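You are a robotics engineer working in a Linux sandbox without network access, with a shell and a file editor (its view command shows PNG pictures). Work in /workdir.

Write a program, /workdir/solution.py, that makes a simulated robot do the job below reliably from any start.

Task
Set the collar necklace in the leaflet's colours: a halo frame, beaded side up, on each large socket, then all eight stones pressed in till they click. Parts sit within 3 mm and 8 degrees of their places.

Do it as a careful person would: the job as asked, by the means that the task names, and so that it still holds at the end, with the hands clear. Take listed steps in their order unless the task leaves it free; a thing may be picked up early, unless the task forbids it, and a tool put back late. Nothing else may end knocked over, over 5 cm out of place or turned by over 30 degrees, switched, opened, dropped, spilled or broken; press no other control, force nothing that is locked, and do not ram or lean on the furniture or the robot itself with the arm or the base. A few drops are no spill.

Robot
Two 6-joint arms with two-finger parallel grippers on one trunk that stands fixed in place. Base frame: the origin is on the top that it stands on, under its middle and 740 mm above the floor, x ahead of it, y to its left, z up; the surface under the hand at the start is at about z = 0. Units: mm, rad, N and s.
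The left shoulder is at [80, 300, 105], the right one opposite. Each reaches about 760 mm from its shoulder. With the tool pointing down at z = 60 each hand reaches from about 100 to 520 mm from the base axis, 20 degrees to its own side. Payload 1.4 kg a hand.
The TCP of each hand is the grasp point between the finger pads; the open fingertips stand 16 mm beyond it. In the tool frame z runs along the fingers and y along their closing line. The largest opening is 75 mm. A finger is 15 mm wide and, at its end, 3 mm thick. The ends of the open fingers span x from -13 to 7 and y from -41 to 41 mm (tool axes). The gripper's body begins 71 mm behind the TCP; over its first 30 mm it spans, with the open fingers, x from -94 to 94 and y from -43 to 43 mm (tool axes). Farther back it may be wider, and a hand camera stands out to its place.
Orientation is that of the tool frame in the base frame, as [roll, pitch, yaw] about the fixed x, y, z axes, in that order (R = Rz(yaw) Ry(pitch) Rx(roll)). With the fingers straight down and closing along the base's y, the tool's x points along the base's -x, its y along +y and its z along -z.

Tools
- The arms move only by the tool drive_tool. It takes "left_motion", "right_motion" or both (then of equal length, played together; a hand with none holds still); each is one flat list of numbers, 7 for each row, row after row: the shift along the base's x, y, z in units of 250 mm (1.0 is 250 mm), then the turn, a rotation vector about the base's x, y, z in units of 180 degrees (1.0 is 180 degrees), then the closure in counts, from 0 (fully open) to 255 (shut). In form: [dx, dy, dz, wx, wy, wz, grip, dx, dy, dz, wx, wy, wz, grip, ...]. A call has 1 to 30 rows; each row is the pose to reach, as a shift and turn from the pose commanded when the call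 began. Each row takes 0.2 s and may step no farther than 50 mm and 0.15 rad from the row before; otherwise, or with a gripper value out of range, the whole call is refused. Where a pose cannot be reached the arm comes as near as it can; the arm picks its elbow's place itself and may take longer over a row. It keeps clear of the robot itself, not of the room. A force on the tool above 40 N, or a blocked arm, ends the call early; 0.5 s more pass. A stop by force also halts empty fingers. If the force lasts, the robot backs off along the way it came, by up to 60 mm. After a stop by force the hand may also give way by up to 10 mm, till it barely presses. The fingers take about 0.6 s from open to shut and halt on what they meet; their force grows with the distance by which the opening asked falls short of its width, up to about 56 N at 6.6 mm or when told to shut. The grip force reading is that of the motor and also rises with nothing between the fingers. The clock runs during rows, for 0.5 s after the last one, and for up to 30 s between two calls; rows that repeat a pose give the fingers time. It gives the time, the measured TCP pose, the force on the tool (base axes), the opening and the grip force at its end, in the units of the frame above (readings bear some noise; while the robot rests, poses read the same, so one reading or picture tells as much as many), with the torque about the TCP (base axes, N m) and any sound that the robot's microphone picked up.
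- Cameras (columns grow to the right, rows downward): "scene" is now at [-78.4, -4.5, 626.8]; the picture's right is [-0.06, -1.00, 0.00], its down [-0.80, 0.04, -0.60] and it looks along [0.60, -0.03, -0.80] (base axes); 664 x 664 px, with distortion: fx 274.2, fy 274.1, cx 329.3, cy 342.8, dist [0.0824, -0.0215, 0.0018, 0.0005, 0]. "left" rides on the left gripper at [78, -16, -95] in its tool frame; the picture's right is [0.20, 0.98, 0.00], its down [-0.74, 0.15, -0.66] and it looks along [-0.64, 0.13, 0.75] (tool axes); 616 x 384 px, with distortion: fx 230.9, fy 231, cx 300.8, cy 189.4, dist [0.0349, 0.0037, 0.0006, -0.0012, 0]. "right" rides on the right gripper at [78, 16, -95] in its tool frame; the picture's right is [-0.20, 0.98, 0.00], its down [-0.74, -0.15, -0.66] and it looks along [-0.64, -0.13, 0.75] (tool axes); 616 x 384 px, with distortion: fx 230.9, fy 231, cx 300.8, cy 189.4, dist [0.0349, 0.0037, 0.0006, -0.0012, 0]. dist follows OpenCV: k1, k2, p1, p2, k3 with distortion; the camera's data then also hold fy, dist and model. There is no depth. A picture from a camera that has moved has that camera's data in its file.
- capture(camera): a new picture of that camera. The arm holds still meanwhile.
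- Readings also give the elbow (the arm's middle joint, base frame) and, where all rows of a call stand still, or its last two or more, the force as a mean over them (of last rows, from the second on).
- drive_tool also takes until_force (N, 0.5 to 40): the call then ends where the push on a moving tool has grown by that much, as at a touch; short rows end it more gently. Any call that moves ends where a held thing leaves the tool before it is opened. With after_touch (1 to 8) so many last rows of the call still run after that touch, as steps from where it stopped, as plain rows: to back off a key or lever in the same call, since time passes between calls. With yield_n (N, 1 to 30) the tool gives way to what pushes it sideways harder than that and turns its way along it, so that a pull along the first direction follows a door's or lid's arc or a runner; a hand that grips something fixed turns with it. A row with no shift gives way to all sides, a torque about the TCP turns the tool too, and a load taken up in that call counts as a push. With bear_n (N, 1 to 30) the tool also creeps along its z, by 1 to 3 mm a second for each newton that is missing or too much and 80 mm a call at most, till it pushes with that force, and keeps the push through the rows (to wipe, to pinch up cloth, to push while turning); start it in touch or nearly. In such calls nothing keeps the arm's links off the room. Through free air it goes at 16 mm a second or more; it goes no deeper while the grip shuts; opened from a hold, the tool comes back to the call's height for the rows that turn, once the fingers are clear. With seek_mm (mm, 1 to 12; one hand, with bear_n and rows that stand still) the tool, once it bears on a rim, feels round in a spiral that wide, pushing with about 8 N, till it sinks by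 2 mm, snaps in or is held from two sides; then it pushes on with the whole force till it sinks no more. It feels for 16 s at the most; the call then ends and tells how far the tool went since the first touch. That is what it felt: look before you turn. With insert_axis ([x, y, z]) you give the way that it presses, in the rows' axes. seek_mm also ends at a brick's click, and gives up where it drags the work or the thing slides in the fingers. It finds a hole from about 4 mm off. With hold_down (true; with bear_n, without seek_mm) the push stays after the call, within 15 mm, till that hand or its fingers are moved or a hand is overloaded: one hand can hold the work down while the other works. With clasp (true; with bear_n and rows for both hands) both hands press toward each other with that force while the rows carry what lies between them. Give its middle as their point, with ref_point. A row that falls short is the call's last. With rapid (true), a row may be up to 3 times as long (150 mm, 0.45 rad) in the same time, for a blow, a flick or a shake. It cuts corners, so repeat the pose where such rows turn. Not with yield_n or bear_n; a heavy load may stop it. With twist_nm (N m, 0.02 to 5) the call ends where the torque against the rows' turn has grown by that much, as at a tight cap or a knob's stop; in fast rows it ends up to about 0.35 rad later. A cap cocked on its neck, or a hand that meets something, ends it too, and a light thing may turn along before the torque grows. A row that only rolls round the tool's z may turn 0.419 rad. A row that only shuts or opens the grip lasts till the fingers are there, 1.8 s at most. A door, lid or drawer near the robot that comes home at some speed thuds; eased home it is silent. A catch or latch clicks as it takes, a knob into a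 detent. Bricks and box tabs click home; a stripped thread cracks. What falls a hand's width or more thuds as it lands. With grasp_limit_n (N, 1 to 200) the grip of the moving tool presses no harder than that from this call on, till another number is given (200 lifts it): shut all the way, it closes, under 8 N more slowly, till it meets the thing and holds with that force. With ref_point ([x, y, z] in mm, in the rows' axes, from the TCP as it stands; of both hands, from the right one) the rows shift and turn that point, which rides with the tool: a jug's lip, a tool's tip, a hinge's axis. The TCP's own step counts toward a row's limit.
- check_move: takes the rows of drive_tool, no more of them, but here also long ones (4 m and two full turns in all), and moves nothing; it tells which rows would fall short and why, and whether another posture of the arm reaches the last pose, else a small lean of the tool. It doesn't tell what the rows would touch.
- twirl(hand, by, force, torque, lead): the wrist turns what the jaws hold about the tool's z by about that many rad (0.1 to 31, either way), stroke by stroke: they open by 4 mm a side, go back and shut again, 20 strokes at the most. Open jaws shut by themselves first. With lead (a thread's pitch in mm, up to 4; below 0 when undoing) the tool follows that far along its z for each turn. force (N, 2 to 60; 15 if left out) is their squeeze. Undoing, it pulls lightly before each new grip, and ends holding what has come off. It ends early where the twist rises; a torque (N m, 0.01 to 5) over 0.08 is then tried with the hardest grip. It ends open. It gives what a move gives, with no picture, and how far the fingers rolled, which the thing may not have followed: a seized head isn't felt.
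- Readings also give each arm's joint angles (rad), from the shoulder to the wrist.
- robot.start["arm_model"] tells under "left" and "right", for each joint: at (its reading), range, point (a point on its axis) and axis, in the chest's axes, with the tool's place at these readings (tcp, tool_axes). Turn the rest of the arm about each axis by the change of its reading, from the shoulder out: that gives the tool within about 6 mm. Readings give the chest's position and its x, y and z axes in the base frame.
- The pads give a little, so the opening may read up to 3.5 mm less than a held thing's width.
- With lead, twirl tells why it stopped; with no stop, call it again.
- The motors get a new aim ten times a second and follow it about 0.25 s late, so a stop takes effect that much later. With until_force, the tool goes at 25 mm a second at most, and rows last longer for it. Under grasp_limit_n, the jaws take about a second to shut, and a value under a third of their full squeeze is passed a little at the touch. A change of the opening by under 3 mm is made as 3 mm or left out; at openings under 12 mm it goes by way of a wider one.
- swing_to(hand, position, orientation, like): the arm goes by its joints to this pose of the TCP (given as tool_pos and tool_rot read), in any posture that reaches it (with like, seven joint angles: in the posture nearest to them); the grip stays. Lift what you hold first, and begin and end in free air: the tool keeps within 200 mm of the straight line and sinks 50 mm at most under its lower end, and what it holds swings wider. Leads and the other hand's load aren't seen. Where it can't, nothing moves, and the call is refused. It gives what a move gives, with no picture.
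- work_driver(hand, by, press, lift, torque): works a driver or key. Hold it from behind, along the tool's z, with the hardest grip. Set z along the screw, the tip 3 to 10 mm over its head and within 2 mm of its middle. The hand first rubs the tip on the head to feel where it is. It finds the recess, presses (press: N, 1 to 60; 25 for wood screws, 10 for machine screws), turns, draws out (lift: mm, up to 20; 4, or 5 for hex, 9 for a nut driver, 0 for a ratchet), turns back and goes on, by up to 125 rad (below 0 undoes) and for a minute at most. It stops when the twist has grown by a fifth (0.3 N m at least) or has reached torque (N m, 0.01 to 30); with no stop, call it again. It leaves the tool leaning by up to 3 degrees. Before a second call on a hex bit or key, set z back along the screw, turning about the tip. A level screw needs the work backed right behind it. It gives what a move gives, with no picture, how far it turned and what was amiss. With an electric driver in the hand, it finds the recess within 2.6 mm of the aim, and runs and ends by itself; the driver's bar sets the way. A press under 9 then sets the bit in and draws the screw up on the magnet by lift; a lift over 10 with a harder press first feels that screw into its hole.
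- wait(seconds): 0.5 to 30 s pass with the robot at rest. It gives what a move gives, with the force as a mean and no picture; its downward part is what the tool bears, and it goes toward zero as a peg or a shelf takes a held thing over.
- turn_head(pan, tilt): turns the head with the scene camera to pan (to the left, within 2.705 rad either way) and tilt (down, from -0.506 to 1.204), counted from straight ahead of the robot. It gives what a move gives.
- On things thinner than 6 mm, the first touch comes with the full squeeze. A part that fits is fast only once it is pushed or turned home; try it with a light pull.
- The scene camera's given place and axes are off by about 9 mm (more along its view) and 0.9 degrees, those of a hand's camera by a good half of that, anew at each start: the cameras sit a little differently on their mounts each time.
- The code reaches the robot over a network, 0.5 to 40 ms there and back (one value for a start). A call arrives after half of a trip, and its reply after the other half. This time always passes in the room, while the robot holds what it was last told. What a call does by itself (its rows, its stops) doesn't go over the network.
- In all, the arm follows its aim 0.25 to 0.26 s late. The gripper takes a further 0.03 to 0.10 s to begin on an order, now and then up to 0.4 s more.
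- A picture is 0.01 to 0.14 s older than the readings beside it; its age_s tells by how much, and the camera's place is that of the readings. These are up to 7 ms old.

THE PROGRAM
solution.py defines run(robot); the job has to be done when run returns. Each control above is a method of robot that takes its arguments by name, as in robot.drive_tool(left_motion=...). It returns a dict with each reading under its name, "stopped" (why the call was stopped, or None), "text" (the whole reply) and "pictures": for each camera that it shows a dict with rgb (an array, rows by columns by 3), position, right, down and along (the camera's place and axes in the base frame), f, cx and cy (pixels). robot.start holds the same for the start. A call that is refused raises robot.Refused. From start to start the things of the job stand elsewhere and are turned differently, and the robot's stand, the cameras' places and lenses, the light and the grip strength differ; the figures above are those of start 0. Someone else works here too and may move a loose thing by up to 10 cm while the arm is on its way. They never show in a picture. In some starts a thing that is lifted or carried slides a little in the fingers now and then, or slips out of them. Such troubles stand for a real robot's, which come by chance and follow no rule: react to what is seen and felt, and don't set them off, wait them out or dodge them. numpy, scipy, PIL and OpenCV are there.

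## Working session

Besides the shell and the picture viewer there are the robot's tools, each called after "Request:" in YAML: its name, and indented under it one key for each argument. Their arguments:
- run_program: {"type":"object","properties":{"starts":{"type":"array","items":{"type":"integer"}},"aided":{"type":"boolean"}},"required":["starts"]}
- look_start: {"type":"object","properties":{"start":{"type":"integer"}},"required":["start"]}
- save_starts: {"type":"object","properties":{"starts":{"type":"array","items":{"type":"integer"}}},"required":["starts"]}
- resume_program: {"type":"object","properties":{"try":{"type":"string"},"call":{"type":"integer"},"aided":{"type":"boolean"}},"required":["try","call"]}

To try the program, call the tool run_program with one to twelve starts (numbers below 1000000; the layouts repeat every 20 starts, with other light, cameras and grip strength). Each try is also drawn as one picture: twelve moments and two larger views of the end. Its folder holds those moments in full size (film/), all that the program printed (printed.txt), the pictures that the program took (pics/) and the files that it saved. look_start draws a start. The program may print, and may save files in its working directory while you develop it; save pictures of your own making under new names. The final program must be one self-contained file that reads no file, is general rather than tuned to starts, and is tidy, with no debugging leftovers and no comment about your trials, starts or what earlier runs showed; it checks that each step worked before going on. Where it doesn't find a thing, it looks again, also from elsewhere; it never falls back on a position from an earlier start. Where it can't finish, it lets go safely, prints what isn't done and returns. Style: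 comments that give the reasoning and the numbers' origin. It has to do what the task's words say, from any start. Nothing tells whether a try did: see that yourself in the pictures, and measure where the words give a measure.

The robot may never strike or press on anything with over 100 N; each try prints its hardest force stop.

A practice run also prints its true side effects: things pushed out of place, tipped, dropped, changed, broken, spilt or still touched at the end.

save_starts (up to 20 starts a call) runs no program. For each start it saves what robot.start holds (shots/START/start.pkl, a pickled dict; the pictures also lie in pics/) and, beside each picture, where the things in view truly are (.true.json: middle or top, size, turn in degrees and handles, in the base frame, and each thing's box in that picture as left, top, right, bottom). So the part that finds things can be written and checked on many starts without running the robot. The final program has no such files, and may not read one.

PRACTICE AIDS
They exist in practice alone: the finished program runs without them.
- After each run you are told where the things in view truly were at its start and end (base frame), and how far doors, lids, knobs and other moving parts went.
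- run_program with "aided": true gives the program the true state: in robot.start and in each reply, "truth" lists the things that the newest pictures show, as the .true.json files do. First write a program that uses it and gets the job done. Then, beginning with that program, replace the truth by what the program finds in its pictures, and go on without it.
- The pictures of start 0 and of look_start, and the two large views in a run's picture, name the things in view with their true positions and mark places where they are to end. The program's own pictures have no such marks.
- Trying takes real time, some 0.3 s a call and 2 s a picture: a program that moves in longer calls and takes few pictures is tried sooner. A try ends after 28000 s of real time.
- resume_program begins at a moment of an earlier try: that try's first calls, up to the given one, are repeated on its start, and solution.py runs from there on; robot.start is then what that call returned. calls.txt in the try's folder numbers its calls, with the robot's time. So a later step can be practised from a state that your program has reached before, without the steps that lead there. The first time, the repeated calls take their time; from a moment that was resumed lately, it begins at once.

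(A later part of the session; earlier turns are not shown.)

```bash
cd /workdir && cat src/45_parts.py src/47_leaflet.py
```

```text
# ------------------------------------------------------- measuring the parts

@dataclass(frozen=True)
class Shape:
    """A round part. Its origin is the middle of its rim's top face."""
    name: str
    radius: float
    rim: float            # height of the rim that the fingers take
    inner: float          # radius of a stone's dome or a frame's hole
    dome: float           # height over the origin
    foot: float           # depth under the origin: a stone's stud, a frame's underside
    stud: float           # the stud's radius
    rests: tuple          # tilts (degrees) of its axis at which it lies still on level ground

    def hull(self):
        rings = [(self.radius, 0), (self.radius, -self.rim), (0.65 * self.radius, -self.rim),
                 (self.stud, -self.foot), (0.6 * self.inner, 0.8 * self.dome), (0.2 * self.inner, self.dome)]
        return np.concatenate([r * heading(np.arange(12) * np.pi / 6) + z * UP for r, z in rings])


# A stone rests on its stud, on stud and rim, on its rim or on its dome.
FRAME = Shape("frame", 15.0, 2.4, 6.3, 0.0, 2.4, 0.0, (0,))
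LARGE = Shape("large stone", 10.1, 4.7, 8.8, 4.2, 8.9, 2.1, (0, 24, 90, 171))
MINI = Shape("mini stone", 6.55, 4.7, 5.7, 2.9, 8.75, 1.4, (0, 35, 90, 171))

# The kit's colours as log(R / G) and log(B / G), which shade leaves alone.
PALETTE = {"teal": (-1.5, -0.05), "pink": (1.15, 0.7), "purple": (0.6, 1.3), "red": (1.5, 0.15),
           "white": (0.0, 0.0), "gold": (0.27, -1.0), "black": (0.0, 0.05)}
STONES = {"teal": LARGE, "pink": LARGE, "purple": LARGE, "red": MINI}


def chroma(rgb):
    level = np.log(np.maximum(rgb, 0) + 8)
    return level[..., [0, 2]] - level[..., 1:2]


def depth_of(rgb, colour):
    """How far rgb lies from grey towards that colour; under 0 once it is 34 degrees off that hue."""
    c, hue = chroma(rgb), unit(PALETTE[colour])
    return c @ hue - 1.5 * np.abs(c @ [-hue[1], hue[0]])


def likeness(rgb, colour, full=None):
    """1 where rgb has that colour to 2/3 of its full depth, falling to 0 at a fifth of it."""
    return np.clip(depth_of(rgb, colour) / (full or norm(PALETTE[colour])) * 2.2 - 0.45, 0, 1)


@dataclass(eq=False)
class Part:
    shape: Shape
    colour: str           # None while a stone lies on its face
    centre: np.ndarray
    axis: np.ndarray
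    score: float = 0.0

    def moved(self, T):
        return replace(self, centre=apply(T, self.centre), axis=T[:3, :3] @ self.axis)

    @property
    def middle(self):
        """The middle of the rim, where the fingers take it."""
        return self.centre - self.shape.rim / 2 * self.axis

    @property
    def foot(self):
        return self.centre - self.shape.foot * self.axis

    @property
    def across(self):
        return np.linalg.svd(self.axis[None])[2][1:]

    @property
    def hull(self):
        return self.centre + self.shape.hull() @ np.r_[self.across, [self.axis]]

    @property
    def top(self):
        return self.hull[:, 2].max()

    def rested(self, tilt, floor):
        """The part as it would rest on floor with that tilt."""
        axis = np.sin(tilt) * unit(self.axis * [1, 1, 0] + 1e-9) + np.cos(tilt) * UP
        part = replace(self, centre=self.middle + self.shape.rim / 2 * axis, axis=axis)
        part.centre[2] += floor - part.hull[:, 2].min()
        return part

    def __str__(self):
        return f"{self.colour or 'overturned'} {self.shape.name}"


class Patch:
    """What a view shows round a point, squarely and in mm, ready to score outlines on."""
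    HALF, PITCH = 24.0, 0.3

    def __init__(self, view, middle):
        self.eye, self.range = view.eye, norm(middle - view.eye)
        self.ahead = unit(middle - view.eye)
        side = unit(np.cross(self.ahead, view.T[:3, 1]))
        self.plane = np.array([side, np.cross(self.ahead, side)])
        span = np.arange(-self.HALF, self.HALF, self.PITCH)
        uv = view.project(middle + np.stack(np.meshgrid(span, span), -1) @ self.plane)
        self.rgb = np.maximum(view.sample(uv, how=cv2.INTER_CUBIC), 0)
        self.clear = view.sample(uv, view.clear, cv2.INTER_NEAREST).astype(np.float32)
        self.pixel = self.range / view.focal[0]          # mm
        self.maps = {}

    def soften(self, image, width):
        return cv2.GaussianBlur(image.astype(np.float32), (0, 0), max(width, 0.05) / self.PITCH)

    def tint(self, colour):
        """The share of that colour in each pixel.

        Shade and sheen take up to half of a dome's colour, so it is judged by the deepest that the
        patch's middle shows. Blur mixes evenly, so the edge lies at half of the level next to it.
        """
        middle = self.rgb[55:-55, 55:-55]
        like = likeness(self.rgb, colour, max(np.percentile(depth_of(middle, colour), 75), 0.4 * norm(PALETTE[colour])))
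        own = (self.rgb * like[..., None] ** 3).sum((0, 1)) / ((like ** 3).sum() + 1e-3)
        channel = own - own.mean()
        share = self.rgb @ channel - np.abs(self.rgb @ np.cross(channel, unit([1, 1, 1])))
        share = np.maximum(share / (channel @ channel + 100), 0)
        near = cv2.getStructuringElement(cv2.MORPH_ELLIPSE, (11, 11))
        share /= np.maximum(self.soften(cv2.dilate(share, near), 0.6), 0.35)
        return np.minimum(share, 1) * self.soften(cv2.dilate(like, np.ones((9, 9))), 0.3)

    def slopes(self, colour, blur):
        """The picture's gradient tensor, the gradient of its likeness to colour, and where it is clear."""
        if (colour, blur) not in self.maps:
            gx, gy = np.gradient(self.soften(np.log(self.rgb + 12), 0.4 * self.pixel),
                                 self.PITCH / self.pixel, axis=(1, 0))
            tensor = np.stack([gx * gx, gx * gy, gy * gy], -1).mean(2)
            # Faint and glaring edges should count alike: 4 % a pixel gives half of the full score.
            peak = self.soften(cv2.dilate(tensor[..., 0] + tensor[..., 2], np.ones((7, 7))), 0.6)
            tensor = self.soften(tensor / (peak + 0.04 ** 2)[..., None], blur)
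            width = np.hypot(blur, 0.6 * self.pixel)
            like = self.soften(self.tint(colour), np.hypot(blur, 0.3 * self.pixel)) if colour else 0 * self.clear
            fall = np.gradient(-2.5 * width * like, self.PITCH, axis=(1, 0))
            self.maps[colour, blur] = tensor, np.dstack([*fall, self.clear]).astype(np.float32)
        return self.maps[colour, blur]

    def shifts(self, doubt):
        """The two likeliest shifts that show in this picture, for a place with that doubt along each axis."""
        spread = self.plane * np.square(doubt)
        return np.linalg.solve(np.linalg.cholesky(spread @ self.plane.T), spread)

    def spot(self, points):
        """The patch's cells that show points."""
        sight = points - self.eye
        where = sight @ self.plane.T * self.range / (sight @ self.ahead)[..., None]
        return ((where + self.HALF) / self.PITCH).astype(np.float32).reshape(1, -1, 2)

    def colours(self, points):
        cells = self.spot(points)
        return cv2.remap(self.rgb, cells, None, cv2.INTER_LINEAR)[0][
            cv2.remap(self.clear, cells, None, cv2.INTER_NEAREST)[0] > 0]

    def blotch(self, point):
        """How much darker than its surroundings the darkest place within 2 mm of point is."""
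        level = np.log(self.rgb.mean(2) + 12)
        dark = self.soften(level, 1.2) - self.soften(level, 0.35 * self.pixel)
        dark = cv2.dilate(dark * self.clear, cv2.getStructuringElement(cv2.MORPH_ELLIPSE, (13, 13)))
        return cv2.remap(dark, self.spot(point), None, cv2.INTER_LINEAR)[0, 0]

    def outline(self, shape, coloured, centres, axes, count=20):
        """For many poses at once: the part's rings as points, normals and visible lengths.

        The rings are the dome's (or hole's) edge, the rim's upper and lower edge, and the stud.
        Each shows as an ellipse, drawn with y along the part's axis.
        """
        sight = centres - self.eye
        scale = self.range / (sight @ self.ahead)
        cos = -(axes * unit(sight)).sum(1)[:, None]
        sin, flat = np.sqrt(np.maximum(1 - cos ** 2, 0)), np.abs(cos)
        ey = unit((axes + cos * unit(sight)) @ self.plane.T + 1e-6)
        ex = ey[:, ::-1] * [1, -1]
        angle = (np.arange(count) + 0.5) * 2 * np.pi / count
        c, s = np.cos(angle), np.sin(angle)
        above, upper = cos > 0, s > 0
        bulge = np.hypot(shape.inner * cos, shape.dome * sin)
        rings = [(shape.inner, np.where(upper, bulge, shape.inner * flat), 0),
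                 (shape.radius, shape.radius * flat, 0),
                 (shape.radius, shape.radius * flat, -shape.rim * sin),
                 (shape.stud, shape.stud, (1.5 - shape.foot) * sin)]
        x, y, nx, ny = (np.stack(np.broadcast_arrays(*column, cos), 1)[:, :-1] for column in
                        zip(*[(a * c, b * s + shift, b * c, a * s + 1e-6) for a, b, shift in rings]))
        length = np.hypot(nx, ny)

        def within(k, a, b, shift):
            return (x[:, k] / a) ** 2 + ((y[:, k] - shift) / np.maximum(b, 1e-3)) ** 2 < 1

        # A white dome's edge runs into its bezel's, so it counts only where it stands out.
        # The rim mirrors the ground, so its far edge is faint, and it counts only clear of the near one.
        far = 0.7 * np.minimum(np.abs(ny[:, 1]) / length[:, 1] * shape.rim * sin / (2.5 * self.pixel), 1)
        seen = [above & (coloured or shape is FRAME) | upper & ~within(0, *rings[1]),
                np.where(above, ~(upper & within(1, shape.inner, bulge, 0)), upper * far),
                np.where(above, ~upper * far, 1),
                ~above | ~upper & ~within(3, *rings[2])]
        ex, ey = ex[:, None, None], ey[:, None, None]
        points = (sight @ self.plane.T)[:, None, None] + x[..., None] * ex + y[..., None] * ey
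        normals = (nx[..., None] * ex + ny[..., None] * ey) / length[..., None]
        weights = length * np.stack(np.broadcast_arrays(*seen), 1) / (count * shape.radius)
        return points * scale[:, None, None, None], normals, weights

    def score(self, shape, colour, centres, axes, blur=0.0):
        """How well the edges bear out each pose: about 0.7 for each clear ring, under 0 for none."""
        points, normals, weights = self.outline(shape, bool(colour), centres, axes)
        grid = ((points + self.HALF) / self.PITCH).astype(np.float32).reshape(len(centres), -1, 2)
        (xx, xy, yy), (gx, gy, clear) = (
            np.moveaxis(cv2.remap(image, grid, None, cv2.INTER_LINEAR).reshape(*weights.shape, 3), -1, 0)
            for image in self.slopes(colour, blur))
        nx, ny = np.moveaxis(normals, -1, 0)
        edge = xx * nx * nx + 2 * xy * nx * ny + yy * ny * ny - 0.15
        edge[:, 3] = 2 * ((xx + yy)[:, 3] - 0.2)      # a stud glints in all directions
        if colour:
            edge[:, 0] = 2 * ((gx * nx + gy * ny)[:, 0] - 0.25)
        return (edge * weights * clear).sum((1, 2))


def fit_part(part, patches, shifts, turns=(), ground=None, rounds=12):
    """Refine a part's pose on the patches by drawing ever closer samples round the best ones.

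    shifts (mm) and turns (rotation vectors) are the ways in which the pose may be off, each as long
    as its doubt. Given the ground, the part has to rest on it.
    """
    rng = np.random.default_rng(0)
    colour = part.colour if part.colour in STONES else None
    weights = np.array([patch.pixel for patch in patches]) ** -1.0
    weights /= weights.sum()
    ways = np.array([(*shift, 0, 0, 0) for shift in shifts] + [(0, 0, 0, *turn) for turn in turns])
    mean, root = np.zeros(len(ways)), np.eye(len(ways))
    hull = part.hull - part.centre

    def judge(samples, blur):
        twists = samples @ ways
        turned = Rotation.from_rotvec(twists[:, 3:]).as_matrix()
        axes = turned @ part.axis
        # Turn about the part's middle, whose place the pictures tell best.
        centres = part.centre + twists[:, :3] + (axes - part.axis) * part.shape.rim / 3
        score = sum(w * patch.score(part.shape, colour, centres, axes, blur) for w, patch in zip(weights, patches))
        if ground:
            points = centres[:, None] + hull @ turned.transpose(0, 2, 1)
            sunk = (ground.support(points) - points[..., 2]).max(1)
            afloat = (points[..., 2] - ground.height(points, 1)).min(1)
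            score -= 0.06 * np.clip(np.maximum(sunk, afloat) - 0.5, 0, 3)
        return score, centres, axes

    for _ in range(rounds):
        draws = rng.normal(size=(12 * len(ways), len(ways))) @ root.T
        samples = mean + np.r_[draws, -draws]
        blur = 0.9 if norm((root.T @ ways[:, :3]).ravel()) > 2.2 else 0.0
        score = judge(samples, blur)[0] - 0.003 * (samples ** 2).sum(1)
        best = samples[np.argsort(-score)[:3 * len(ways) + 1]]
        # The spread is taken about the old mean, so that it stays wide while the mean still moves.
        root = np.linalg.cholesky(0.7 * (best - mean).T @ (best - mean) / len(best) + 0.1 * root @ root.T)
        mean = best[:2 * len(ways)].mean(0)
    score, centres, axes = judge(mean[None], 0.0)
    return Part(part.shape, part.colour, centres[0], axes[0], score[0])


def ring_points(part, radii, z=0.0):
    circle = heading(np.arange(24) * np.pi / 12)[:, :2] @ part.across
    return np.concatenate([part.centre + z * part.axis + r * circle for r in radii])


def best_views(views, point, count=4):
    """The nearest views that show point and a good part of its surroundings."""
    around = point + np.r_[[np.zeros(3)], 7 * heading(np.arange(6.0))]
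    shown = [v for v in views if v.placed and v.sees(around).sum() >= 6]
    shown.sort(key=lambda v: norm(v.eye - point))
    return [v for v in shown[:count] if norm(v.eye - point) < 1.8 * norm(shown[0].eye - point)]


def on_post(part):
    return part.shape is FRAME and norm(POSTS - part.centre[:2]).min() < 3


def recognise_frame(views, point, ground):
    """The frame near point, if there is one. Gold and black both lack the blue of all that they lie on."""
    views = best_views(views, point)
    if not views:
        return None
    patches = [Patch(v, point) for v in views]
    frame = fit_part(Part(FRAME, "black", point, UP), patches, np.diag([2, 2, 1.5]), 0.15 * LEVEL, ground)
    # What a level frame rests on tells its height better than the pictures.
    floor = POST_SEAT if on_post(frame) else ground.support(frame.hull).max()
    if on_post(frame) or tilt_of(frame.axis) < 9 * DEG and abs(frame.foot[2] - floor) < 1.8:
        frame = fit_part(frame.rested(0, floor), patches, LEVEL, rounds=7)
    ring, outside = ([p.colours(ring_points(frame, radii)) for p in patches] for radii in ((9, 11, 13), (18, 19)))
    pairs = [(a, b) for a, b in zip(ring, outside) if min(len(a), len(b)) > 20]
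    if not pairs:
        return None
    lack = np.median([np.log((np.median(b[:, 2]) + 8) / (np.median(a[:, 2]) + 8)) for a, b in pairs])
    hue = np.median([np.median(chroma(a), 0) for a, _ in pairs], 0)
    frame.colour = min(("gold", "black"), key=lambda name: norm(hue - PALETTE[name]))
    note('frame?',frame.centre,frame.score,lack,hue)  #dbg
    return frame if frame.score > 0.12 and lack > 0.15 and norm(hue - PALETTE[frame.colour]) < 0.6 else None


def recognise_stone(views, point, ground):
    """The stone that explains the pictures near point best, in any attitude; its score tells how well."""
    views = best_views(views, point)
    if not views:
        return None
    patches = [Patch(v, point) for v in views]
    disc = point + np.concatenate([r * heading(np.arange(12) * np.pi / 6) for r in (1.5, 3, 4.5, 6)])
    pixels = np.concatenate([p.colours(disc) for p in patches])
    shares = {name: likeness(pixels, name).mean() for name in STONES}
    colour = max(shares, key=shares.get)
    kinds = [(STONES[colour], colour)] if shares[colour] > 0.12 else [(MINI, "white"), (LARGE, None)]

    def checked(stone):
        """Lower the score for what outlines don't tell.

        Dome and back look much alike. But a white dome is smooth (blotches under 5 %), whereas a
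        back has no colour, and its stud makes a blotch of 10 % and more.
        """
        faults = []
        for patch in patches:
            if patch.ahead @ stone.axis < -0.5 and stone.colour == "white":
                faults.append(3 * (patch.blotch(stone.centre + 1.5 * stone.axis) - 0.05))
            elif patch.ahead @ stone.axis > 0.6:
                back = patch.colours(ring_points(stone, (3.5, 4.5), -stone.shape.rim))
                faults.append(max(8 * (0.09 - patch.blotch(stone.foot + 2.5 * stone.axis)),
                                  likeness(back, colour).sum() / max(len(back), 1)))
        stone.score -= max(np.mean(faults or [0]), 0) + 0.3 * (stone.colour is None and stone.axis[2] > 0)
        return stone

    def best(stones, count=1):
        return sorted(stones, key=lambda stone: -stone.score)[:count]

    fits = []
    for shape, name in kinds:
        for tilt, count in ((0, 1), (45, 6), (95, 8), (180, 1))[0 if name else 2:]:
            axes = [rot(heading(a) * tilt * DEG) @ UP for a in np.arange(count) * 2 * np.pi / count]
            guesses = [Part(shape, name, point + 2 * axis, axis) for axis in axes]
            guesses = [fit_part(g, patches, 2.2 * np.eye(3), 0.3 * g.across, ground, 4) for g in guesses]
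            fits += [checked(fit_part(g, patches, np.eye(3), 0.2 * g.across, ground, 9))
                     for g in best(guesses, 2 if name else 1)]
    # On level ground the way in which a stone can rest tells its height and tilt better than the pictures.
    rests = []
    for free in best(fits, 3):
        for floor in set(ground.support(free.middle + 1.5 * heading(np.arange(6.0)))):
            for tilt in free.shape.rests:
                if abs(tilt * DEG - tilt_of(free.axis)) < 25 * DEG:
                    stone = checked(fit_part(free.rested(tilt * DEG, floor), patches, LEVEL,
                                             [(0.3 if tilt < 120 else 1.5) * UP], ground, 8))
                    hull = stone.hull
                    if tilt == 0 or (ground.height(hull, 1) < np.maximum(hull[:, 2] - 1, floor + 0.1)).all():
                        rests.append(replace(stone, score=stone.score * (1.1 if 0 < tilt < 60 else 1.25)))

    def likelihood(stone):
        """The score, less a fifth for a slight tilt with nothing to lean on."""
        hull = stone.hull
        free = (ground.height(hull, 2) <= np.maximum(hull[:, 2] - 2, ground.support(hull).min())).all()
        return stone.score * (0.8 if free and stone in fits and stone.axis[2] > 0.5 else 1)

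    stone = max(fits + rests, key=likelihood)
    if stone.colour not in STONES:
        # A white dome and a stone's silver back are grey and light, unlike the mat, the table and the robot.
        body = np.concatenate([p.colours(ring_points(stone, (1, 2.5, 4), -1.0)) for p in patches])
        pale = ((norm(chroma(body)) < 0.3) & (body.mean(1) > 50)).sum() / max(len(body), 1)
        note('pale',pale,np.median(body,0))  #dbg
        stone.score -= max(0.7 - pale, 0)
    if stone.colour == "white" and stone.axis[2] < -0.3:
        stone.colour = None
    return stone


def hints(views, ground, low, high):
    """Places between the corners low and high that may hold a frame or a stone, likeliest first.

    The views are laid over each other at the parts' heights. A frame shows as a ring without blue,
    a stone by its colour, by edges where the board and the collar have none, or as a small pale spot.
    """
    xs, ys = (np.arange(a - 20, b + 20, 1.5) for a, b in zip(low, high))
    grid = np.stack(np.broadcast_arrays(xs[:, None], ys[None], 0.0), -1)
    layers = np.array([3.0, 8.0, 12.0, 16.5, 20.5])
    total, weights = np.zeros((len(layers), *grid.shape[:2], 2)), np.zeros((len(layers), *grid.shape[:2], 1))
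    known = ground.edges()
    for view in views:
        if not view.placed:
            continue
        level = np.log(view.rgb + 12)
        slope = np.array(np.gradient(cv2.GaussianBlur(level, (0, 0), 0.7), axis=(0, 1)))
        energy = (slope ** 2).sum(0).mean(2)
        energy /= energy + 0.05 ** 2
        plain = view.clear.copy()
        uv = np.round(view.project(known)).astype(int)
        uv = uv[((uv >= 0) & (uv < plain.shape[::-1])).all(1)]
        plain[uv[:, 1], uv[:, 0]] = 0
        colour = np.max([likeness(view.rgb, name) for name in STONES], 0)
        marks = np.dstack([energy * cv2.erode(plain, np.ones((5, 5), np.uint8)) + colour,
                           level[..., 2], view.clear]).astype(np.float32)
        for k, z in enumerate(layers):
            seen = view.sample(view.project(grid + z * UP), marks)
            weight = (seen[..., 2:] > 0.99) * (150 / norm(grid + z * UP - view.eye))[..., None] ** 4
            total[k] += weight * seen[..., :2]
            weights[k] += weight
    fused, floor = total / (weights + 1e-9), ground.support(grid)
    radius = norm(np.mgrid[-14:15, -14:15].T) * 1.5
    bare = cv2.erode(np.isin(ground.height(grid), (0, BOARD_Z, RIM_Z)).astype(np.uint8), np.ones((5, 5)))

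    def mean(image, inner, outer):
        kernel = (radius >= inner) & (radius < outer)
        return cv2.filter2D(image, -1, kernel / kernel.sum())

    def spots(blue, seen):
        """How much bluer than round about a place is, away from the collar and the board's white rings."""
        rest = cv2.morphologyEx(np.where(seen, blue, 9), cv2.MORPH_OPEN, (radius < 10).astype(np.uint8))
        return mean(np.clip(blue - rest, 0, 0.9) * seen * bare, 0, 5)

    def peaks(responses, height, least):
        layer = np.abs(layers[:, None, None] - floor - height).argmin(0)
        response = np.take_along_axis(np.array(responses), layer[None], 0)[0] * ground.open(grid)
        cells = np.argwhere((response == cv2.dilate(response, np.ones((9, 9)))) & (response > least))
        found = [(response[i, j], np.array([xs[i], ys[j], floor[i, j] + height])) for i, j in cells]
        return sorted((pair for pair in found if (pair[1][:2] >= low).all() and (pair[1][:2] <= high).all()),
                      key=lambda pair: -pair[0])

    return (peaks([(mean(f[..., 1], 17, 21) - mean(f[..., 1], 8, 14)) * (cv2.erode(w[..., 0], np.ones((29, 29))) > 0)
                   for f, w in zip(fused, weights)], 2.5, 0.15),
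            peaks([mean(f[..., 0], 0, 7.5) - 0.5 * mean(f[..., 0], 13, 18) + 0.7 * spots(f[..., 1], w[..., 0] > 0)
                   for f, w in zip(fused, weights)], 7.0, 0.06))


# ------------------------------------------------------- reading the leaflet

LEAFLET = pose(rot([0, LEAFLET_LEAN - np.pi / 2, 0]), (LEAFLET_X, 0, 0))     # its x runs up the page
PANEL = np.array([70.0, -135.0, 0.0])       # the last panel, "from above", is at the lower right


def read_leaflet(view):
    """How badly each colour fits each of the five frames and the eight stones; None if they don't show."""
    pitch = 0.75
    xs, ys = (c + np.arange(-110, 110, pitch) for c in PANEL[:2])
    page = np.stack(np.broadcast_arrays(xs[:, None], ys[None], 0.0), -1)
    uv = view.project(apply(LEAFLET, page))
    rgb, valid = view.sample(uv), view.sample(uv, view.clear, cv2.INTER_NEAREST) > 0
    ink = -contrast(rgb[..., 1], valid, 14)

    def match(scale):
        def shape(points):
            plate = on_collar(points / scale)
            border = on_collar(points / scale, 9) & ~plate
            return plate / plate.sum() - border / border.sum()

        return (*best_match(ink, valid, shape, xs, ys, 140 * scale, [0.0], border=60), scale)

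    place, fit, scale = max(map(match, np.arange(0.48, 0.63, 0.01)), key=lambda m: m[1])

    def hue(points):
        points = apply(LEAFLET @ flat_pose(*place), points * [scale, scale, 0])
        if view.sees(points).mean() < 0.8:
            return np.full(2, np.nan)
        return chroma(np.median(view.sample(view.project(points)), 0))

    def circles(centre, radii):
        return centre + np.concatenate([r * heading(np.arange(20) * np.pi / 10) for r in radii])

    # The grey band beside each socket gives the light's colour there; the paper may be blown out.
    light = np.array([hue(-(NECK_R + 4) * heading(a + np.r_[-16:-9, 10:17] * DEG)) for a in np.r_[LARGE_AT, MINI_AT]])
    domes = [hue(circles(socket, (1, 2.5) if k >= 5 else (2, 5))) for k, socket in enumerate(SOCKETS)] - light
    rings = [hue(circles(socket, (12, 13, 14))) for socket in SOCKETS[:5]] - light[:5]
    # Blur gives a ring a tenth of its stone's colour. Apart from that, the printed gold lacks
    # 13 to 35 % of blue and the black under 9 %. The printed stones are 30 % paler than the parts.
    lack = (0.1 * domes[:5] - rings)[:, 1]
    note('leaflet',place,fit,scale,domes.ravel(),lack)  #dbg
    if fit < 0.12 or np.isnan(domes).any() or np.isnan(rings).any():
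        return None
    sizes = [[name for name in STONES if STONES[name] is LARGE]] * 5 + [["red", "white"]] * 3
    return ([{"gold": 2 * (0.1 - value), "black": 2 * (value - 0.1)} for value in lack]
            + [{name: norm(dome - 0.7 * np.array(PALETTE[name])) for name in names} for dome, names in zip(domes, sizes)])
```

```bash
cd /workdir && cat src/50_ground.py src/60_bench.py src/70_stock.py
```

```text
# ------------------------------------------------------- room for the hands

FRONT = 60.0              # how far ahead of the head's mast the arms' feet stand


class Ground:
    """A height map of everything that a hand could touch, in cells of 1 mm."""
    LOW, CELLS = np.array([-480.0, -640.0]), (860, 1280)

    def __init__(self, collar, robot_parts, parts=(), leaflet=LEAFLET_X):
        xs, ys = (low + np.arange(count) for low, count in zip(self.LOW, self.CELLS))
        beyond = np.maximum(np.abs(xs)[:, None] - BOARD_HALF[0], np.abs(ys) - BOARD_HALF[1])
        self.z = np.where(beyond > 0, 0, np.where(beyond > -RIM_WIDTH, RIM_Z, BOARD_Z)).astype(np.float32)
        self.z += np.maximum(xs - leaflet + 4, 0)[:, None] / np.tan(LEAFLET_LEAN)
        lying = flat_pose(*collar)
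        cells = np.round(collar[:2] - self.LOW).astype(int) + np.mgrid[-135:136, -135:136].reshape(2, -1).T
        cells = cells[on_collar((cells + self.LOW - collar[:2]) @ lying[:2, :2])]
        self.z[tuple(cells.T)] = np.maximum(self.z[tuple(cells.T)], PLATE_Z)
        self.flat = self.z.copy()
        discs = [(*p[:2], 4.5, SOCKET_Z) for p in apply(lying, SOCKETS)]
        discs += [(*p, POST_R, POST_Z) for p in POSTS] + [(x, y, r, HOLDER_Z) for x, y, r, _ in HOLDERS]
        discs += [(*p.centre[:2], p.shape.radius, p.top) for p in parts] + robot_parts
        self.robot_parts, self.leaflet = robot_parts, leaflet
        for x, y, radius, z in discs:
            rows, columns = (np.flatnonzero(np.abs(d) <= radius) for d in (xs - x, ys - y))
            inside = np.hypot(xs[rows, None] - x, ys[columns] - y) <= radius
            self.z[np.ix_(rows, columns)] = np.maximum(self.z[np.ix_(rows, columns)], z * inside)
        self.wide = {0: self.z}

    def height(self, points, margin=0, layer=None):
        """The highest thing within margin of each point."""
        if margin not in self.wide:
            disc = cv2.getStructuringElement(cv2.MORPH_ELLIPSE, (2 * margin + 1,) * 2)
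            self.wide[margin] = cv2.dilate(self.z, disc)
        cell = np.clip(np.round(np.asarray(points)[..., :2] - self.LOW), 0, np.array(self.CELLS) - 1).astype(int)
        return (self.wide[margin] if layer is None else layer)[cell[..., 0], cell[..., 1]]

    def support(self, points):
        """The height of the table, the board or the collar's plate."""
        return self.height(points, layer=self.flat)

    def open(self, points):
        """Whether a part could lie there: between the arms' feet and the leaflet, and not within the robot."""
        return np.all([points[..., 0] < self.leaflet - 8, points[..., 0] > self.robot_parts[0][0] + FRONT]
                      + [norm(points[..., :2] - (x, y)) > radius + 8 for x, y, radius, z in self.robot_parts if z > 1], 0)

    def edges(self):
        """Points on all that the map knows to show an edge, the ruler at the near rim and the leaflet's foot."""
        marked = (cv2.morphologyEx(self.z, cv2.MORPH_GRADIENT, np.ones((2, 2))) > 1.9) | (self.z > self.flat)
        marked &= self.z < 40
        x, y = (-self.LOW).astype(int)
        marked[x - 137:x - 131, y - 240:y + 240] = marked[x + int(self.leaflet) - 5:x + int(self.leaflet) + 5] = True
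        top, foot = (way(self.z, np.ones((3, 3)))[marked] for way in (cv2.dilate, cv2.erode))
        return np.concatenate([np.c_[np.argwhere(marked) + self.LOW, z] for z in (top, (top + foot) / 2, foot)])

    def depth(self, points, margin=0):
        return (self.height(points, margin) - points[..., 2]).max()

    def crowding(self, arm, T, shut, opening):
        """The cost of a pose for a hand that opens between two widths; infinite where it would hit."""
        # The hand's lean is good to about a degree, which is 2 mm at its body.
        body = apply(T, arm.body)
        if self.depth(body, 6) > -3:
            return np.inf
        fingers = apply(T, finger_cloud(shut, opening))
        depths = np.array([self.depth(fingers, margin) for margin in (0, 1, 2, 4)])
        if depths[0] > 1.2:
            return np.inf
        return np.clip(depths - 0.3, 0, 1.5) @ [3.0, 2.0, 1.0, 0.3] + 0.2 * np.clip(self.depth(body, 12) + 9, 0, 10)


@lru_cache(maxsize=None)
def finger_cloud(shut, opening):
    """Points on both fingers as they move between two widths. They widen away from the camera."""
    points = []
    for z in np.r_[16.5, 14.4, 12, 9, 6:-58:-5]:
        far = np.interp(z, (-57, 14.4, 16.5), (-100, -6.4, -5.5))
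        thick = np.interp(z, (-57, -35, -11, 16.5), (25, 17.5, 7.6, 3.0))
        xs, ys = np.linspace(far, 6.2, 7), np.linspace(shut / 2, opening / 2 + thick, 4)
        points.append(np.stack(np.broadcast_arrays(xs[:, None], np.r_[ys, -ys], z), -1).reshape(-1, 3))
    return np.concatenate(points)

# ----------------------------------------------------- looking and travelling

CARRY_Z = 38.0            # fingertips in transit: a held stone clears one on the rim by 7 mm and can't fall far
YAWS = np.arange(-180, 180, 15) * DEG


def raised(T, z):
    """T lifted till its fingertips are at least at z."""
    return shifted(T, max(z - apply(T, TIP)[2], 0) * UP)


class Bench:
    """Both arms and what is known of the things before them."""

    def __init__(self, robot):
        self.robot = robot
        # Till the board is found, take it to lie straight ahead; that does for parking the arms.
        self.board, self.collar = flat_pose(320, 0, 0), np.r_[COLLAR_ON_BOARD, 0]
        self.lost = True                    # whether the board has to be found before anything else
        self.leaflet = LEAFLET_X            # how far behind the board's middle the leaflet stands
        self.arms = [Arm(robot, side, self.board) for side in ("left", "right")]
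        self.out = list(self.arms)          # the arms that aren't parked
        self.loose = []                     # the parts that are still to be set
        self.frames, self.stones = {}, {}   # the colours that are set, by socket
        self.clicked = {}                   # whether it clicked, for each socket that a stone was left in
        self.held = None                    # the part in a hand, in that tool's frame
        self.last_seen = None               # the place of the part that is being worked on
        self.attempt = None                 # the arm and the goal of the last travel
        self.failures = []                  # the attempts that ended in a setback
        self.inspected = []                 # the places where a search has taken a closer look
        self.rng = np.random.default_rng(0)

    @property
    def parts(self):
        """All parts that lie or sit somewhere."""
        return (self.loose + [self.seated(k, FRAME, colour) for k, colour in self.frames.items()]
                + [self.seated(k, LARGE if k < 5 else MINI, colour) for k, colour in self.stones.items()])

    def seated(self, k, shape, colour):
        foot = PLATE_Z if shape is FRAME else SOCKET_Z - CLICK_DEPTH
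        return Part(shape, colour, np.r_[self.socket(k)[:2], foot + shape.foot], UP)

    def socket(self, k):
        return apply(flat_pose(*self.collar), SOCKETS[k])

    def ground(self, without=None):
        # The head's mast stands at the base's origin; each arm's foot on a flush plate 200 mm long.
        *feet, mast = self.pillars[:, :2]
        robot_parts = [(*mast, 55, 700)] + [(*foot, 52, 150) for foot in feet]
        robot_parts += [(*foot + y * self.board[1, :2], 48, 0.5) for foot in feet for y in (-68, 68)]
        return Ground(self.collar, robot_parts, [p for p in self.parts if p is not without], self.leaflet)

    def look(self, arm):
        """Take a picture with a hand's camera, and place it, the arm and the collar by it."""
        view = arm.capture()
        for other in self.arms:
            other.hide(view, *((2, 46) if other is arm else ()))
        parts = self.parts + ([self.held.moved(arm.tool)] if self.held else [])
        view.hidden = [(p.middle, p.shape.radius + (0 if p.shape is FRAME else 1.5)) for p in parts if not on_post(p)]
        collar = locate(arm, view, self.collar, (1, 1, DEG))
        if collar is not None:
            self.collar = collar
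        event('view',T=view.T,side=arm.side,mount=arm.mount,opening=arm.opening,collar=self.collar,placed=view.placed,tag=getattr(self,'tag',''),held=self.held and vars(self.held)|{'shape':self.held.shape.name})  #dbg
        return view

    def overview(self):
        """Park the arms and find board and collar with the head's camera; gives its view."""
        for arm in list(self.out):
            self.park(arm)
        pan, tilt = self.robot.start["head pan, tilt"]
        for turn in ((0, 0), (0.12, 0), (-0.12, 0.05), (0, -0.12)):
            if any(turn):
                self.robot.turn_head(pan=pan + turn[0], tilt=min(tilt + turn[1], 1.2))
            found = find_board(self.robot.capture(camera="scene")["pictures"]["scene"])
            if found:
                break
        else:
            raise Trouble("the head's camera doesn't show the board with the collar")
        board, view, collar = found
        shift = gap(board, self.board)
        if self.lost or norm(shift[:3]) + 300 * abs(shift[5]) > 10:
            self.board, self.loose, self.lost = board, [], False
            for arm in self.arms:
                arm.forget(board)
        if norm((collar - self.collar) * [1, 1, 100]) > 3:
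            self.collar = collar
        for arm in self.arms:
            arm.hide(view)
        return view

    @property
    def pillars(self):
        """Where the arms' feet and the head's mast stand."""
        return np.array([arm.foot for arm in self.arms] + [np.linalg.inv(self.board)[:3, 3]])

    def cramp(self, arm, T):
        """How far the hand comes into the zones round the pillars where the robot may hold it back."""
        hand = apply(T, np.r_[arm.body, [TIP]])[:, None]
        return ([125, 125, 135] - norm((hand - self.pillars)[..., :2])).max()

    def strain(self, arm, T, clearance=46):
        """The cost of a pose for an arm: near its limits or the robot, stretched out or across the other's side."""
        ahead, across = apply(self.board, T[:3, 3])[:2] * [1, -1 if arm.side == "left" else 1]
        # The hands stay in front of the line through the arms' feet.
        q = arm.solve(T) if ahead > FRONT and across < 260 and norm(T[:2, 3] - arm.foot[:2]) < 620 else None
        # Folded by more than 148 degrees, the arm comes near itself.
        if q is None or arm.room(q) < 2 * DEG or q[2] > 148 * DEG or arm.clearance(q) < clearance:
            return np.inf
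        return (max(1 - arm.room(q) / (12 * DEG), 0) + 2 * max(q[2] - 2.0, 0) + 0.25 * abs(q[5])
                + max(across, 0) / 150 + max(across - 150, 0) / 40
                + max(self.cramp(arm, T) - 20, 0) / 50 + max(75 - arm.clearance(q), 0) / 25)

    def reachable(self, arm, T, opening):
        """Whether the robot lets a hand come down to a pose, with 4 mm to spare towards itself."""
        reach = norm(T[:3, 3] - arm.foot)
        if self.cramp(arm, T) < 0 and all(reach < norm(T[:3, 3] - other.foot) + 200 for other in self.arms):
            return True
        inward = unit(min((self.pillars - T[:3, 3]) * [1, 1, 0], key=norm))
        goals = placed(down(0), self.hub(arm, 90)), raised(T, 60), shifted(T, 4 * inward)
        path = [arm.solve(goal) for goal in goals]
        if any(q is None for q in path):
            return False
        if not self.held and abs(arm.opening - opening) > 4:
            # The robot judges by the fingers as they are.
            self.lift(arm)
            arm.set_fingers(opening)
        path = [(arm.q + path[0]) / 2, path[0], (path[0] + path[1]) / 2, *path[1:]]
        while len(path) in arm.held_back(path):
            # It may be the other arm that is in the way.
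            others = [other for other in self.out if other is not arm]
            if not others:
                return False
            self.park(others[0])
        return True

    def room_cost(self, ground, arm, T, opening):
        """The cost of a pose to look from. A picture isn't worth coming near the arm itself."""
        cost = ground.crowding(arm, T, 0, opening)
        return cost if np.isinf(cost) else cost + self.strain(arm, T, 65)

    def grudge(self, arm, T):
        """The cost of a pose like those that have failed: within 40 mm across and 25 degrees."""
        return sum(max(3 - 5 * norm((T - failed)[:3, :3].ravel()), 0) for which, failed in self.failures
                   if which is arm and norm((T - failed)[:2, 3]) < 40)

    def cheapest(self, options, extra):
        """Of (cost, (arm, pose, opening, ...)) pairs, the cheapest in reach once the slow extra(*option) is added.

        After setbacks the costs are shaken a little, so that nothing is tried again just as it was.
        """
        best, shake = (np.inf, None), 0.3 * min(len(self.failures), 4)
        options = [(cost + shake * self.rng.random(), option) for cost, option in options]
        for cost, option in sorted(options, key=lambda pair: pair[0]):
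            if cost >= best[0]:
                break
            cost += self.grudge(*option[:2]) + extra(*option)
            if cost < best[0] and self.reachable(*option[:3]):
                best = cost, option
        return best

    def hub(self, arm, z):
        """A place in the open, ahead of an arm and towards the robot's middle."""
        return arm.foot + 290 * unit([1, -0.5 if arm.side == "left" else 0.5, 0]) @ self.board[:3, :3] + z * UP

    def park(self, arm):
        """Draw an arm back beside its own foot, out of the other's way and the head camera's."""
        out = 1 if arm.side == "left" else -1
        goal = np.linalg.inv(self.board) @ placed(down(0.2 * out, -25 * DEG), arm.pivots[0] * [1, 1, 0]
                                                  + [185, 35 * out, 125])
        self.sweep(arm, goal, 20)
        self.out.remove(arm)

    def travel(self, arm, goal, opening=None):
        """Bring a hand to goal. Only one arm at a time is out over the board."""
        for other in list(self.out):
            if other is not arm:
                self.park(other)
        self.out, self.attempt = [arm], (arm, goal)
        self.sweep(arm, goal, opening)

    def lift(self, arm, pace=9.0):
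        if apply(arm.tool, TIP)[2] < CARRY_Z - 6:
            arm.move(raised(arm.tool, CARRY_Z), pace)

    def sweep(self, arm, goal, opening=None, pace=30.0):
        """Lift the hand, take it round whatever is in the way, and let it down to goal."""
        self.lift(arm)
        ground, here, over = self.ground(), arm.tool, raised(goal, CARRY_Z)
        hub = self.hub(arm, max(55, min(apply(here, TIP)[2], apply(over, TIP)[2])))
        halfway = placed(here[:3, :3], apply(over, TIP)), placed(over[:3, :3], apply(here, TIP))
        away, back = (shifted(T, 90 * self.board[0, :3]) for T in (here, over))
        out, home = (shifted(T, 70 * unit((T[:3, 3] - arm.foot) * [1, 1, 0])) for T in (here, over))
        best = np.inf, None
        for via in ([], halfway[:1], halfway[1:], [away, back], [placed(down(0), hub)],
                    [placed(here[:3, :3], hub), placed(over[:3, :3], hub)], [away, placed(down(0), hub), back],
                    [out, placed(down(0), hub), home], [raised(here, 100), raised(over, 100)]):
            path = arm.route(list(via) + [over], pace)
            if path:
                poses = [arm.true(q)[0] for q in path]
                points = np.array([apply(T, np.r_[arm.body, [TIP]]) for T in poses])
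                tight = min(map(arm.clearance, path))
                depth = max(min(max(ground.depth(points, 8), (62 - tight) / 5), 3), ground.depth(points, 3), 48 - tight)
                if depth < 4 and max(self.cramp(arm, T) for T in poses) > 0:
                    depth = 4 if arm.held_back(path[::-(len(path) // 30 + 1)][::-1]) else depth
                best = min(best, (depth, path), key=lambda pair: pair[0])
                if depth < 0:
                    break
        note('travel',arm.side,apply(goal,TIP),'depth',best[0],len(via))  #dbg
        if best[0] > 6:
            raise Trouble(f"the {arm.side} hand finds no free way")
        arm.follow(best[1], opening)
        if over[2, 3] > goal[2, 3] + 0.5:
            arm.move(goal)

    def viewpoint(self, point, arms, height, slant, earlier):
        """An arm, a pose and an opening with which its camera sees point well: at that slant, from a new side."""
        ground, options = self.ground(), []
        # The camera sees best a little behind the fingertips; if need be it looks between them.
        stances = (0, 0.45 * height - 5, 20), (1.0, -25, 75), (1.7, -65, 75), (2.5, -110, 75)
        for arm, yaw, lean, (cost, ahead, opening) in product(arms, YAWS, (0, -15, -30, 20), stances):
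            T = placed(down(yaw, lean * DEG), np.r_[point[:2], height] + ahead * heading(yaw))
            sight = unit(apply(T, arm.mount[:3, 3]) - point)
            cost += sum(2.5 * max(1 - norm(sight - unit(v.eye - point)) / 0.75, 0) for v in earlier)
            cost += abs(tilt_of(sight) - slant) / (30 * DEG) + self.blindness(point, yaw) + 0.6 * (arm not in self.out)
            options.append((cost, (arm, T, opening)))
        return self.cheapest(options, partial(self.room_cost, ground))[1]

    def blindness(self, point, yaw):
        """The cost of looking from point away from the collar, whose edges place a picture best."""
        away = point[:2] - self.collar[:2]
        return 0.5 * (1 + heading(yaw)[:2] @ unit(away)) * min(norm(away) / 150, 1)

    def views_of(self, point, count, height, slant=25 * DEG, arms=None, earlier=()):
        """Up to count new views of point, each from another side, with the fingertips at that height."""
        views = []
        for _ in range(count):
            found = self.viewpoint(point, arms or self.arms, height, slant, [*earlier, *views])
            if found:
                self.travel(*found)
                views.append(self.look(found[0]))
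        return views



# ------------------------------------------------------------- taking stock

KIT = Counter({FRAME: 5, LARGE: 5, MINI: 3})


def grid_points(xs, ys):
    return np.array([(x, y, 10.0) for x in xs for y in ys])


class Stock(Bench):
    """Finding the parts."""

    @property
    def missing(self):
        return KIT - Counter(part.shape for part in self.parts)

    def survey(self, points):
        """Views from close above that show each point's surroundings twice."""
        views = []
        for arm in sorted(self.arms, key=lambda arm: arm not in self.out):
            mine = [p for p in points if min(self.arms, key=lambda a: norm(a.foot - p)) is arm]
            if mine and arm.untaught:
                # The arm's readings are still centimetres off; the collar is the landmark to begin on.
                views += self.views_of(self.socket(2), 2, 65, arms=[arm])
                if arm.untaught:
                    continue
            while mine:
                point = mine.pop(int(np.argmin(norm(np.array(mine) - arm.tool[:3, 3]))))
                around = point + 25 * heading(np.arange(4) * np.pi / 2)
                earlier = [v for v in views if v.placed and norm(v.eye - point) < 235 and v.sees(around).all()]
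                if len(earlier) < 2:
                    views += self.views_of(point, 1, 55, arms=[arm], earlier=earlier)
        return views

    def inspect(self, part):
        """Measure a part afresh from three sides, slantwise to show its tilt; None if there is none at its place."""
        self.tag = 'close'  #dbg
        views, ground = self.views_of(part.middle, 3, CARRY_Z, 40 * DEG), self.ground(without=part)
        if part.shape is FRAME:
            return recognise_frame(views, part.centre, ground)
        stone = recognise_stone(views, part.middle, ground)
        note('inspect',part,part.centre,'->',stone and (str(stone),stone.centre,round(tilt_of(stone.axis)/DEG),round(float(stone.score),2)))  #dbg
        return stone if stone and stone.score > 0.2 and self.vacant(stone, part) else None

    def vacant(self, part, without=None):
        """Whether a newly found part is neither a known one nor one of the board's white rings."""
        taken = [(p.middle, p.shape.radius) for p in self.parts
                 if p is not without and (p.shape is FRAME) == (part.shape is FRAME)]
        if part.shape is not FRAME and part.colour not in STONES:
            taken += [((x, y, HOLDER_Z - 3), r) for x, y, r, _ in HOLDERS] + [((*p, POST_Z - 3), POST_R) for p in POSTS]
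        return all(norm(part.middle - middle) > radius for middle, radius in taken)

    def search(self, views, low, high):
        """Recognise anew all loose parts between the corners low and high."""
        old = [p for p in self.loose if (p.centre[:2] > low).all() and (p.centre[:2] < high).all()]
        self.loose = [p for p in self.loose if p not in old]
        ground = self.ground()
        likely = [p.centre for p in old if p.shape is FRAME] + [np.r_[post, POST_Z - 0.6] for post in POSTS]
        likely += [self.seated(k, FRAME, None).centre for k in range(5)]
        for point in likely + [point for _, point in hints(views, ground, low, high)[0][:12]]:
            if self.missing[FRAME] and self.vacant(Part(FRAME, None, point, UP)):
                frame = recognise_frame(views, point, ground)
                if frame and not on_post(frame):
                    frame = self.inspect(frame)
                if frame and self.vacant(frame):
                    self.loose.append(frame)

        ground, doubtful = self.ground(), []
        likely = [p.middle for p in old if p.shape is not FRAME] + [self.socket(k) + 3 * UP for k in self.clicked]
        for point in likely + [point for _, point in hints(views, ground, low, high)[1][:20]]:
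            if any(norm(point[:2] - p.middle[:2]) < p.shape.radius + 2
                   for p in self.parts + doubtful if p.shape is not FRAME):
                continue
            stone = recognise_stone(views, point, ground)
            if stone and stone.score > 0.12 and self.vacant(stone):
                close = [v for v in best_views(views, point) if norm(v.eye - point) < 250]
                note('candidate',stone,stone.centre,tilt_of(stone.axis)/DEG,stone.score,len(close))  #dbg
                if stone.colour in STONES and stone.score > 0.3 and len(close) > 1:
                    self.loose.append(stone)
                else:
                    # Few and far views fit anything, so their score says less. What was looked into before waits.
                    stone.score *= (2 + len(close)) / 6 / (1 + sum(norm(p - stone.centre) < 8 for p in self.inspected))
                    doubtful.append(stone)
        for stone in sorted(doubtful, key=lambda stone: -stone.score)[:8]:
            if self.missing[LARGE] or self.missing[MINI]:
                self.inspected.append(stone.centre)
                stone = self.inspect(stone)
                if stone and self.missing[stone.shape]:
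                    self.loose.append(stone)
        note('stock',*[f'{p}{p.centre.round()}{tilt_of(p.axis)/DEG:.0f}' for p in self.loose])  #dbg

    def take_stock(self, near=None):
        """Look for what is missing: round near, then on the board, then wherever a hand reaches."""
        self.tag = 'survey'  #dbg
        if near is not None:
            views = self.survey(near * [1, 1, 0] + grid_points((-60, 60), (-60, 60)))
            self.search(views + self.views_of(near, 1, 55), near[:2] - 115, near[:2] + 115)
        areas = grid_points((-190, -80, 30, 130), range(-240, 241, 120)), \
            grid_points(range(-300, 141, 110), range(-360, 361, 90))
        for points in areas:
            if self.missing:
                self.tag = 'survey'  #dbg
                scene = self.overview()
                views = self.survey(points[self.ground().open(points)])
                self.search([scene] + views, np.array([-400, -430]), np.array([LEAFLET_X, 430]))

    def pattern(self):
        """The leaflet's colours for frames and stones, once they agree with the parts at hand."""
        panel, ground = apply(LEAFLET, PANEL), self.ground()
        options = [(back / 40 + abs(yaw) / 30 + 0.5 * (arm not in self.out),
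                    (arm, placed(down(yaw * DEG, lean * DEG), np.r_[panel[:2], 55] - back * heading(yaw * DEG)), 75))
                   for arm in self.arms for back in (115, 145, 175, 205) for yaw in range(-30, 31, 15)
                   for lean in (-22, -30)]
        readings, colours = [], None
        for _ in range(4):
            chosen = self.cheapest(options, partial(self.room_cost, ground))[1]
            if chosen is None:
                break
            options = [(cost, o) for cost, o in options if norm(o[1][:3, 3] - chosen[1][:3, 3]) > 20]
            self.travel(*chosen)
            self.tag = 'leaflet'  #dbg
            readings += filter(None, [read_leaflet(self.look(chosen[0]))])
            if not readings:
                continue
            misfits = [{name: sum(r[i][name] for r in readings) for name in names} for i, names in enumerate(readings[0])]
            colours = [min(misfit, key=misfit.get) for misfit in misfits]
            # The parts show their colours better than the print, so each must find a place in the pattern.
            at_hand = [part.colour for part in self.parts if part.colour]
            costs = np.reshape([[misfit.get(name, 1e3) - min(misfit.values()) for misfit in misfits] for name in at_hand],
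                               (len(at_hand), len(misfits)))
            rows, places = linear_sum_assignment(costs)
            for row, place in zip(rows, places):
                if costs[row, place] < 0.2 * len(readings):
                    colours[place] = at_hand[row]
            if costs[rows, places].sum() == 0:
                break
        if colours is None:
            raise Trouble("the leaflet can't be read")
        return colours[:5], colours[5:]
```

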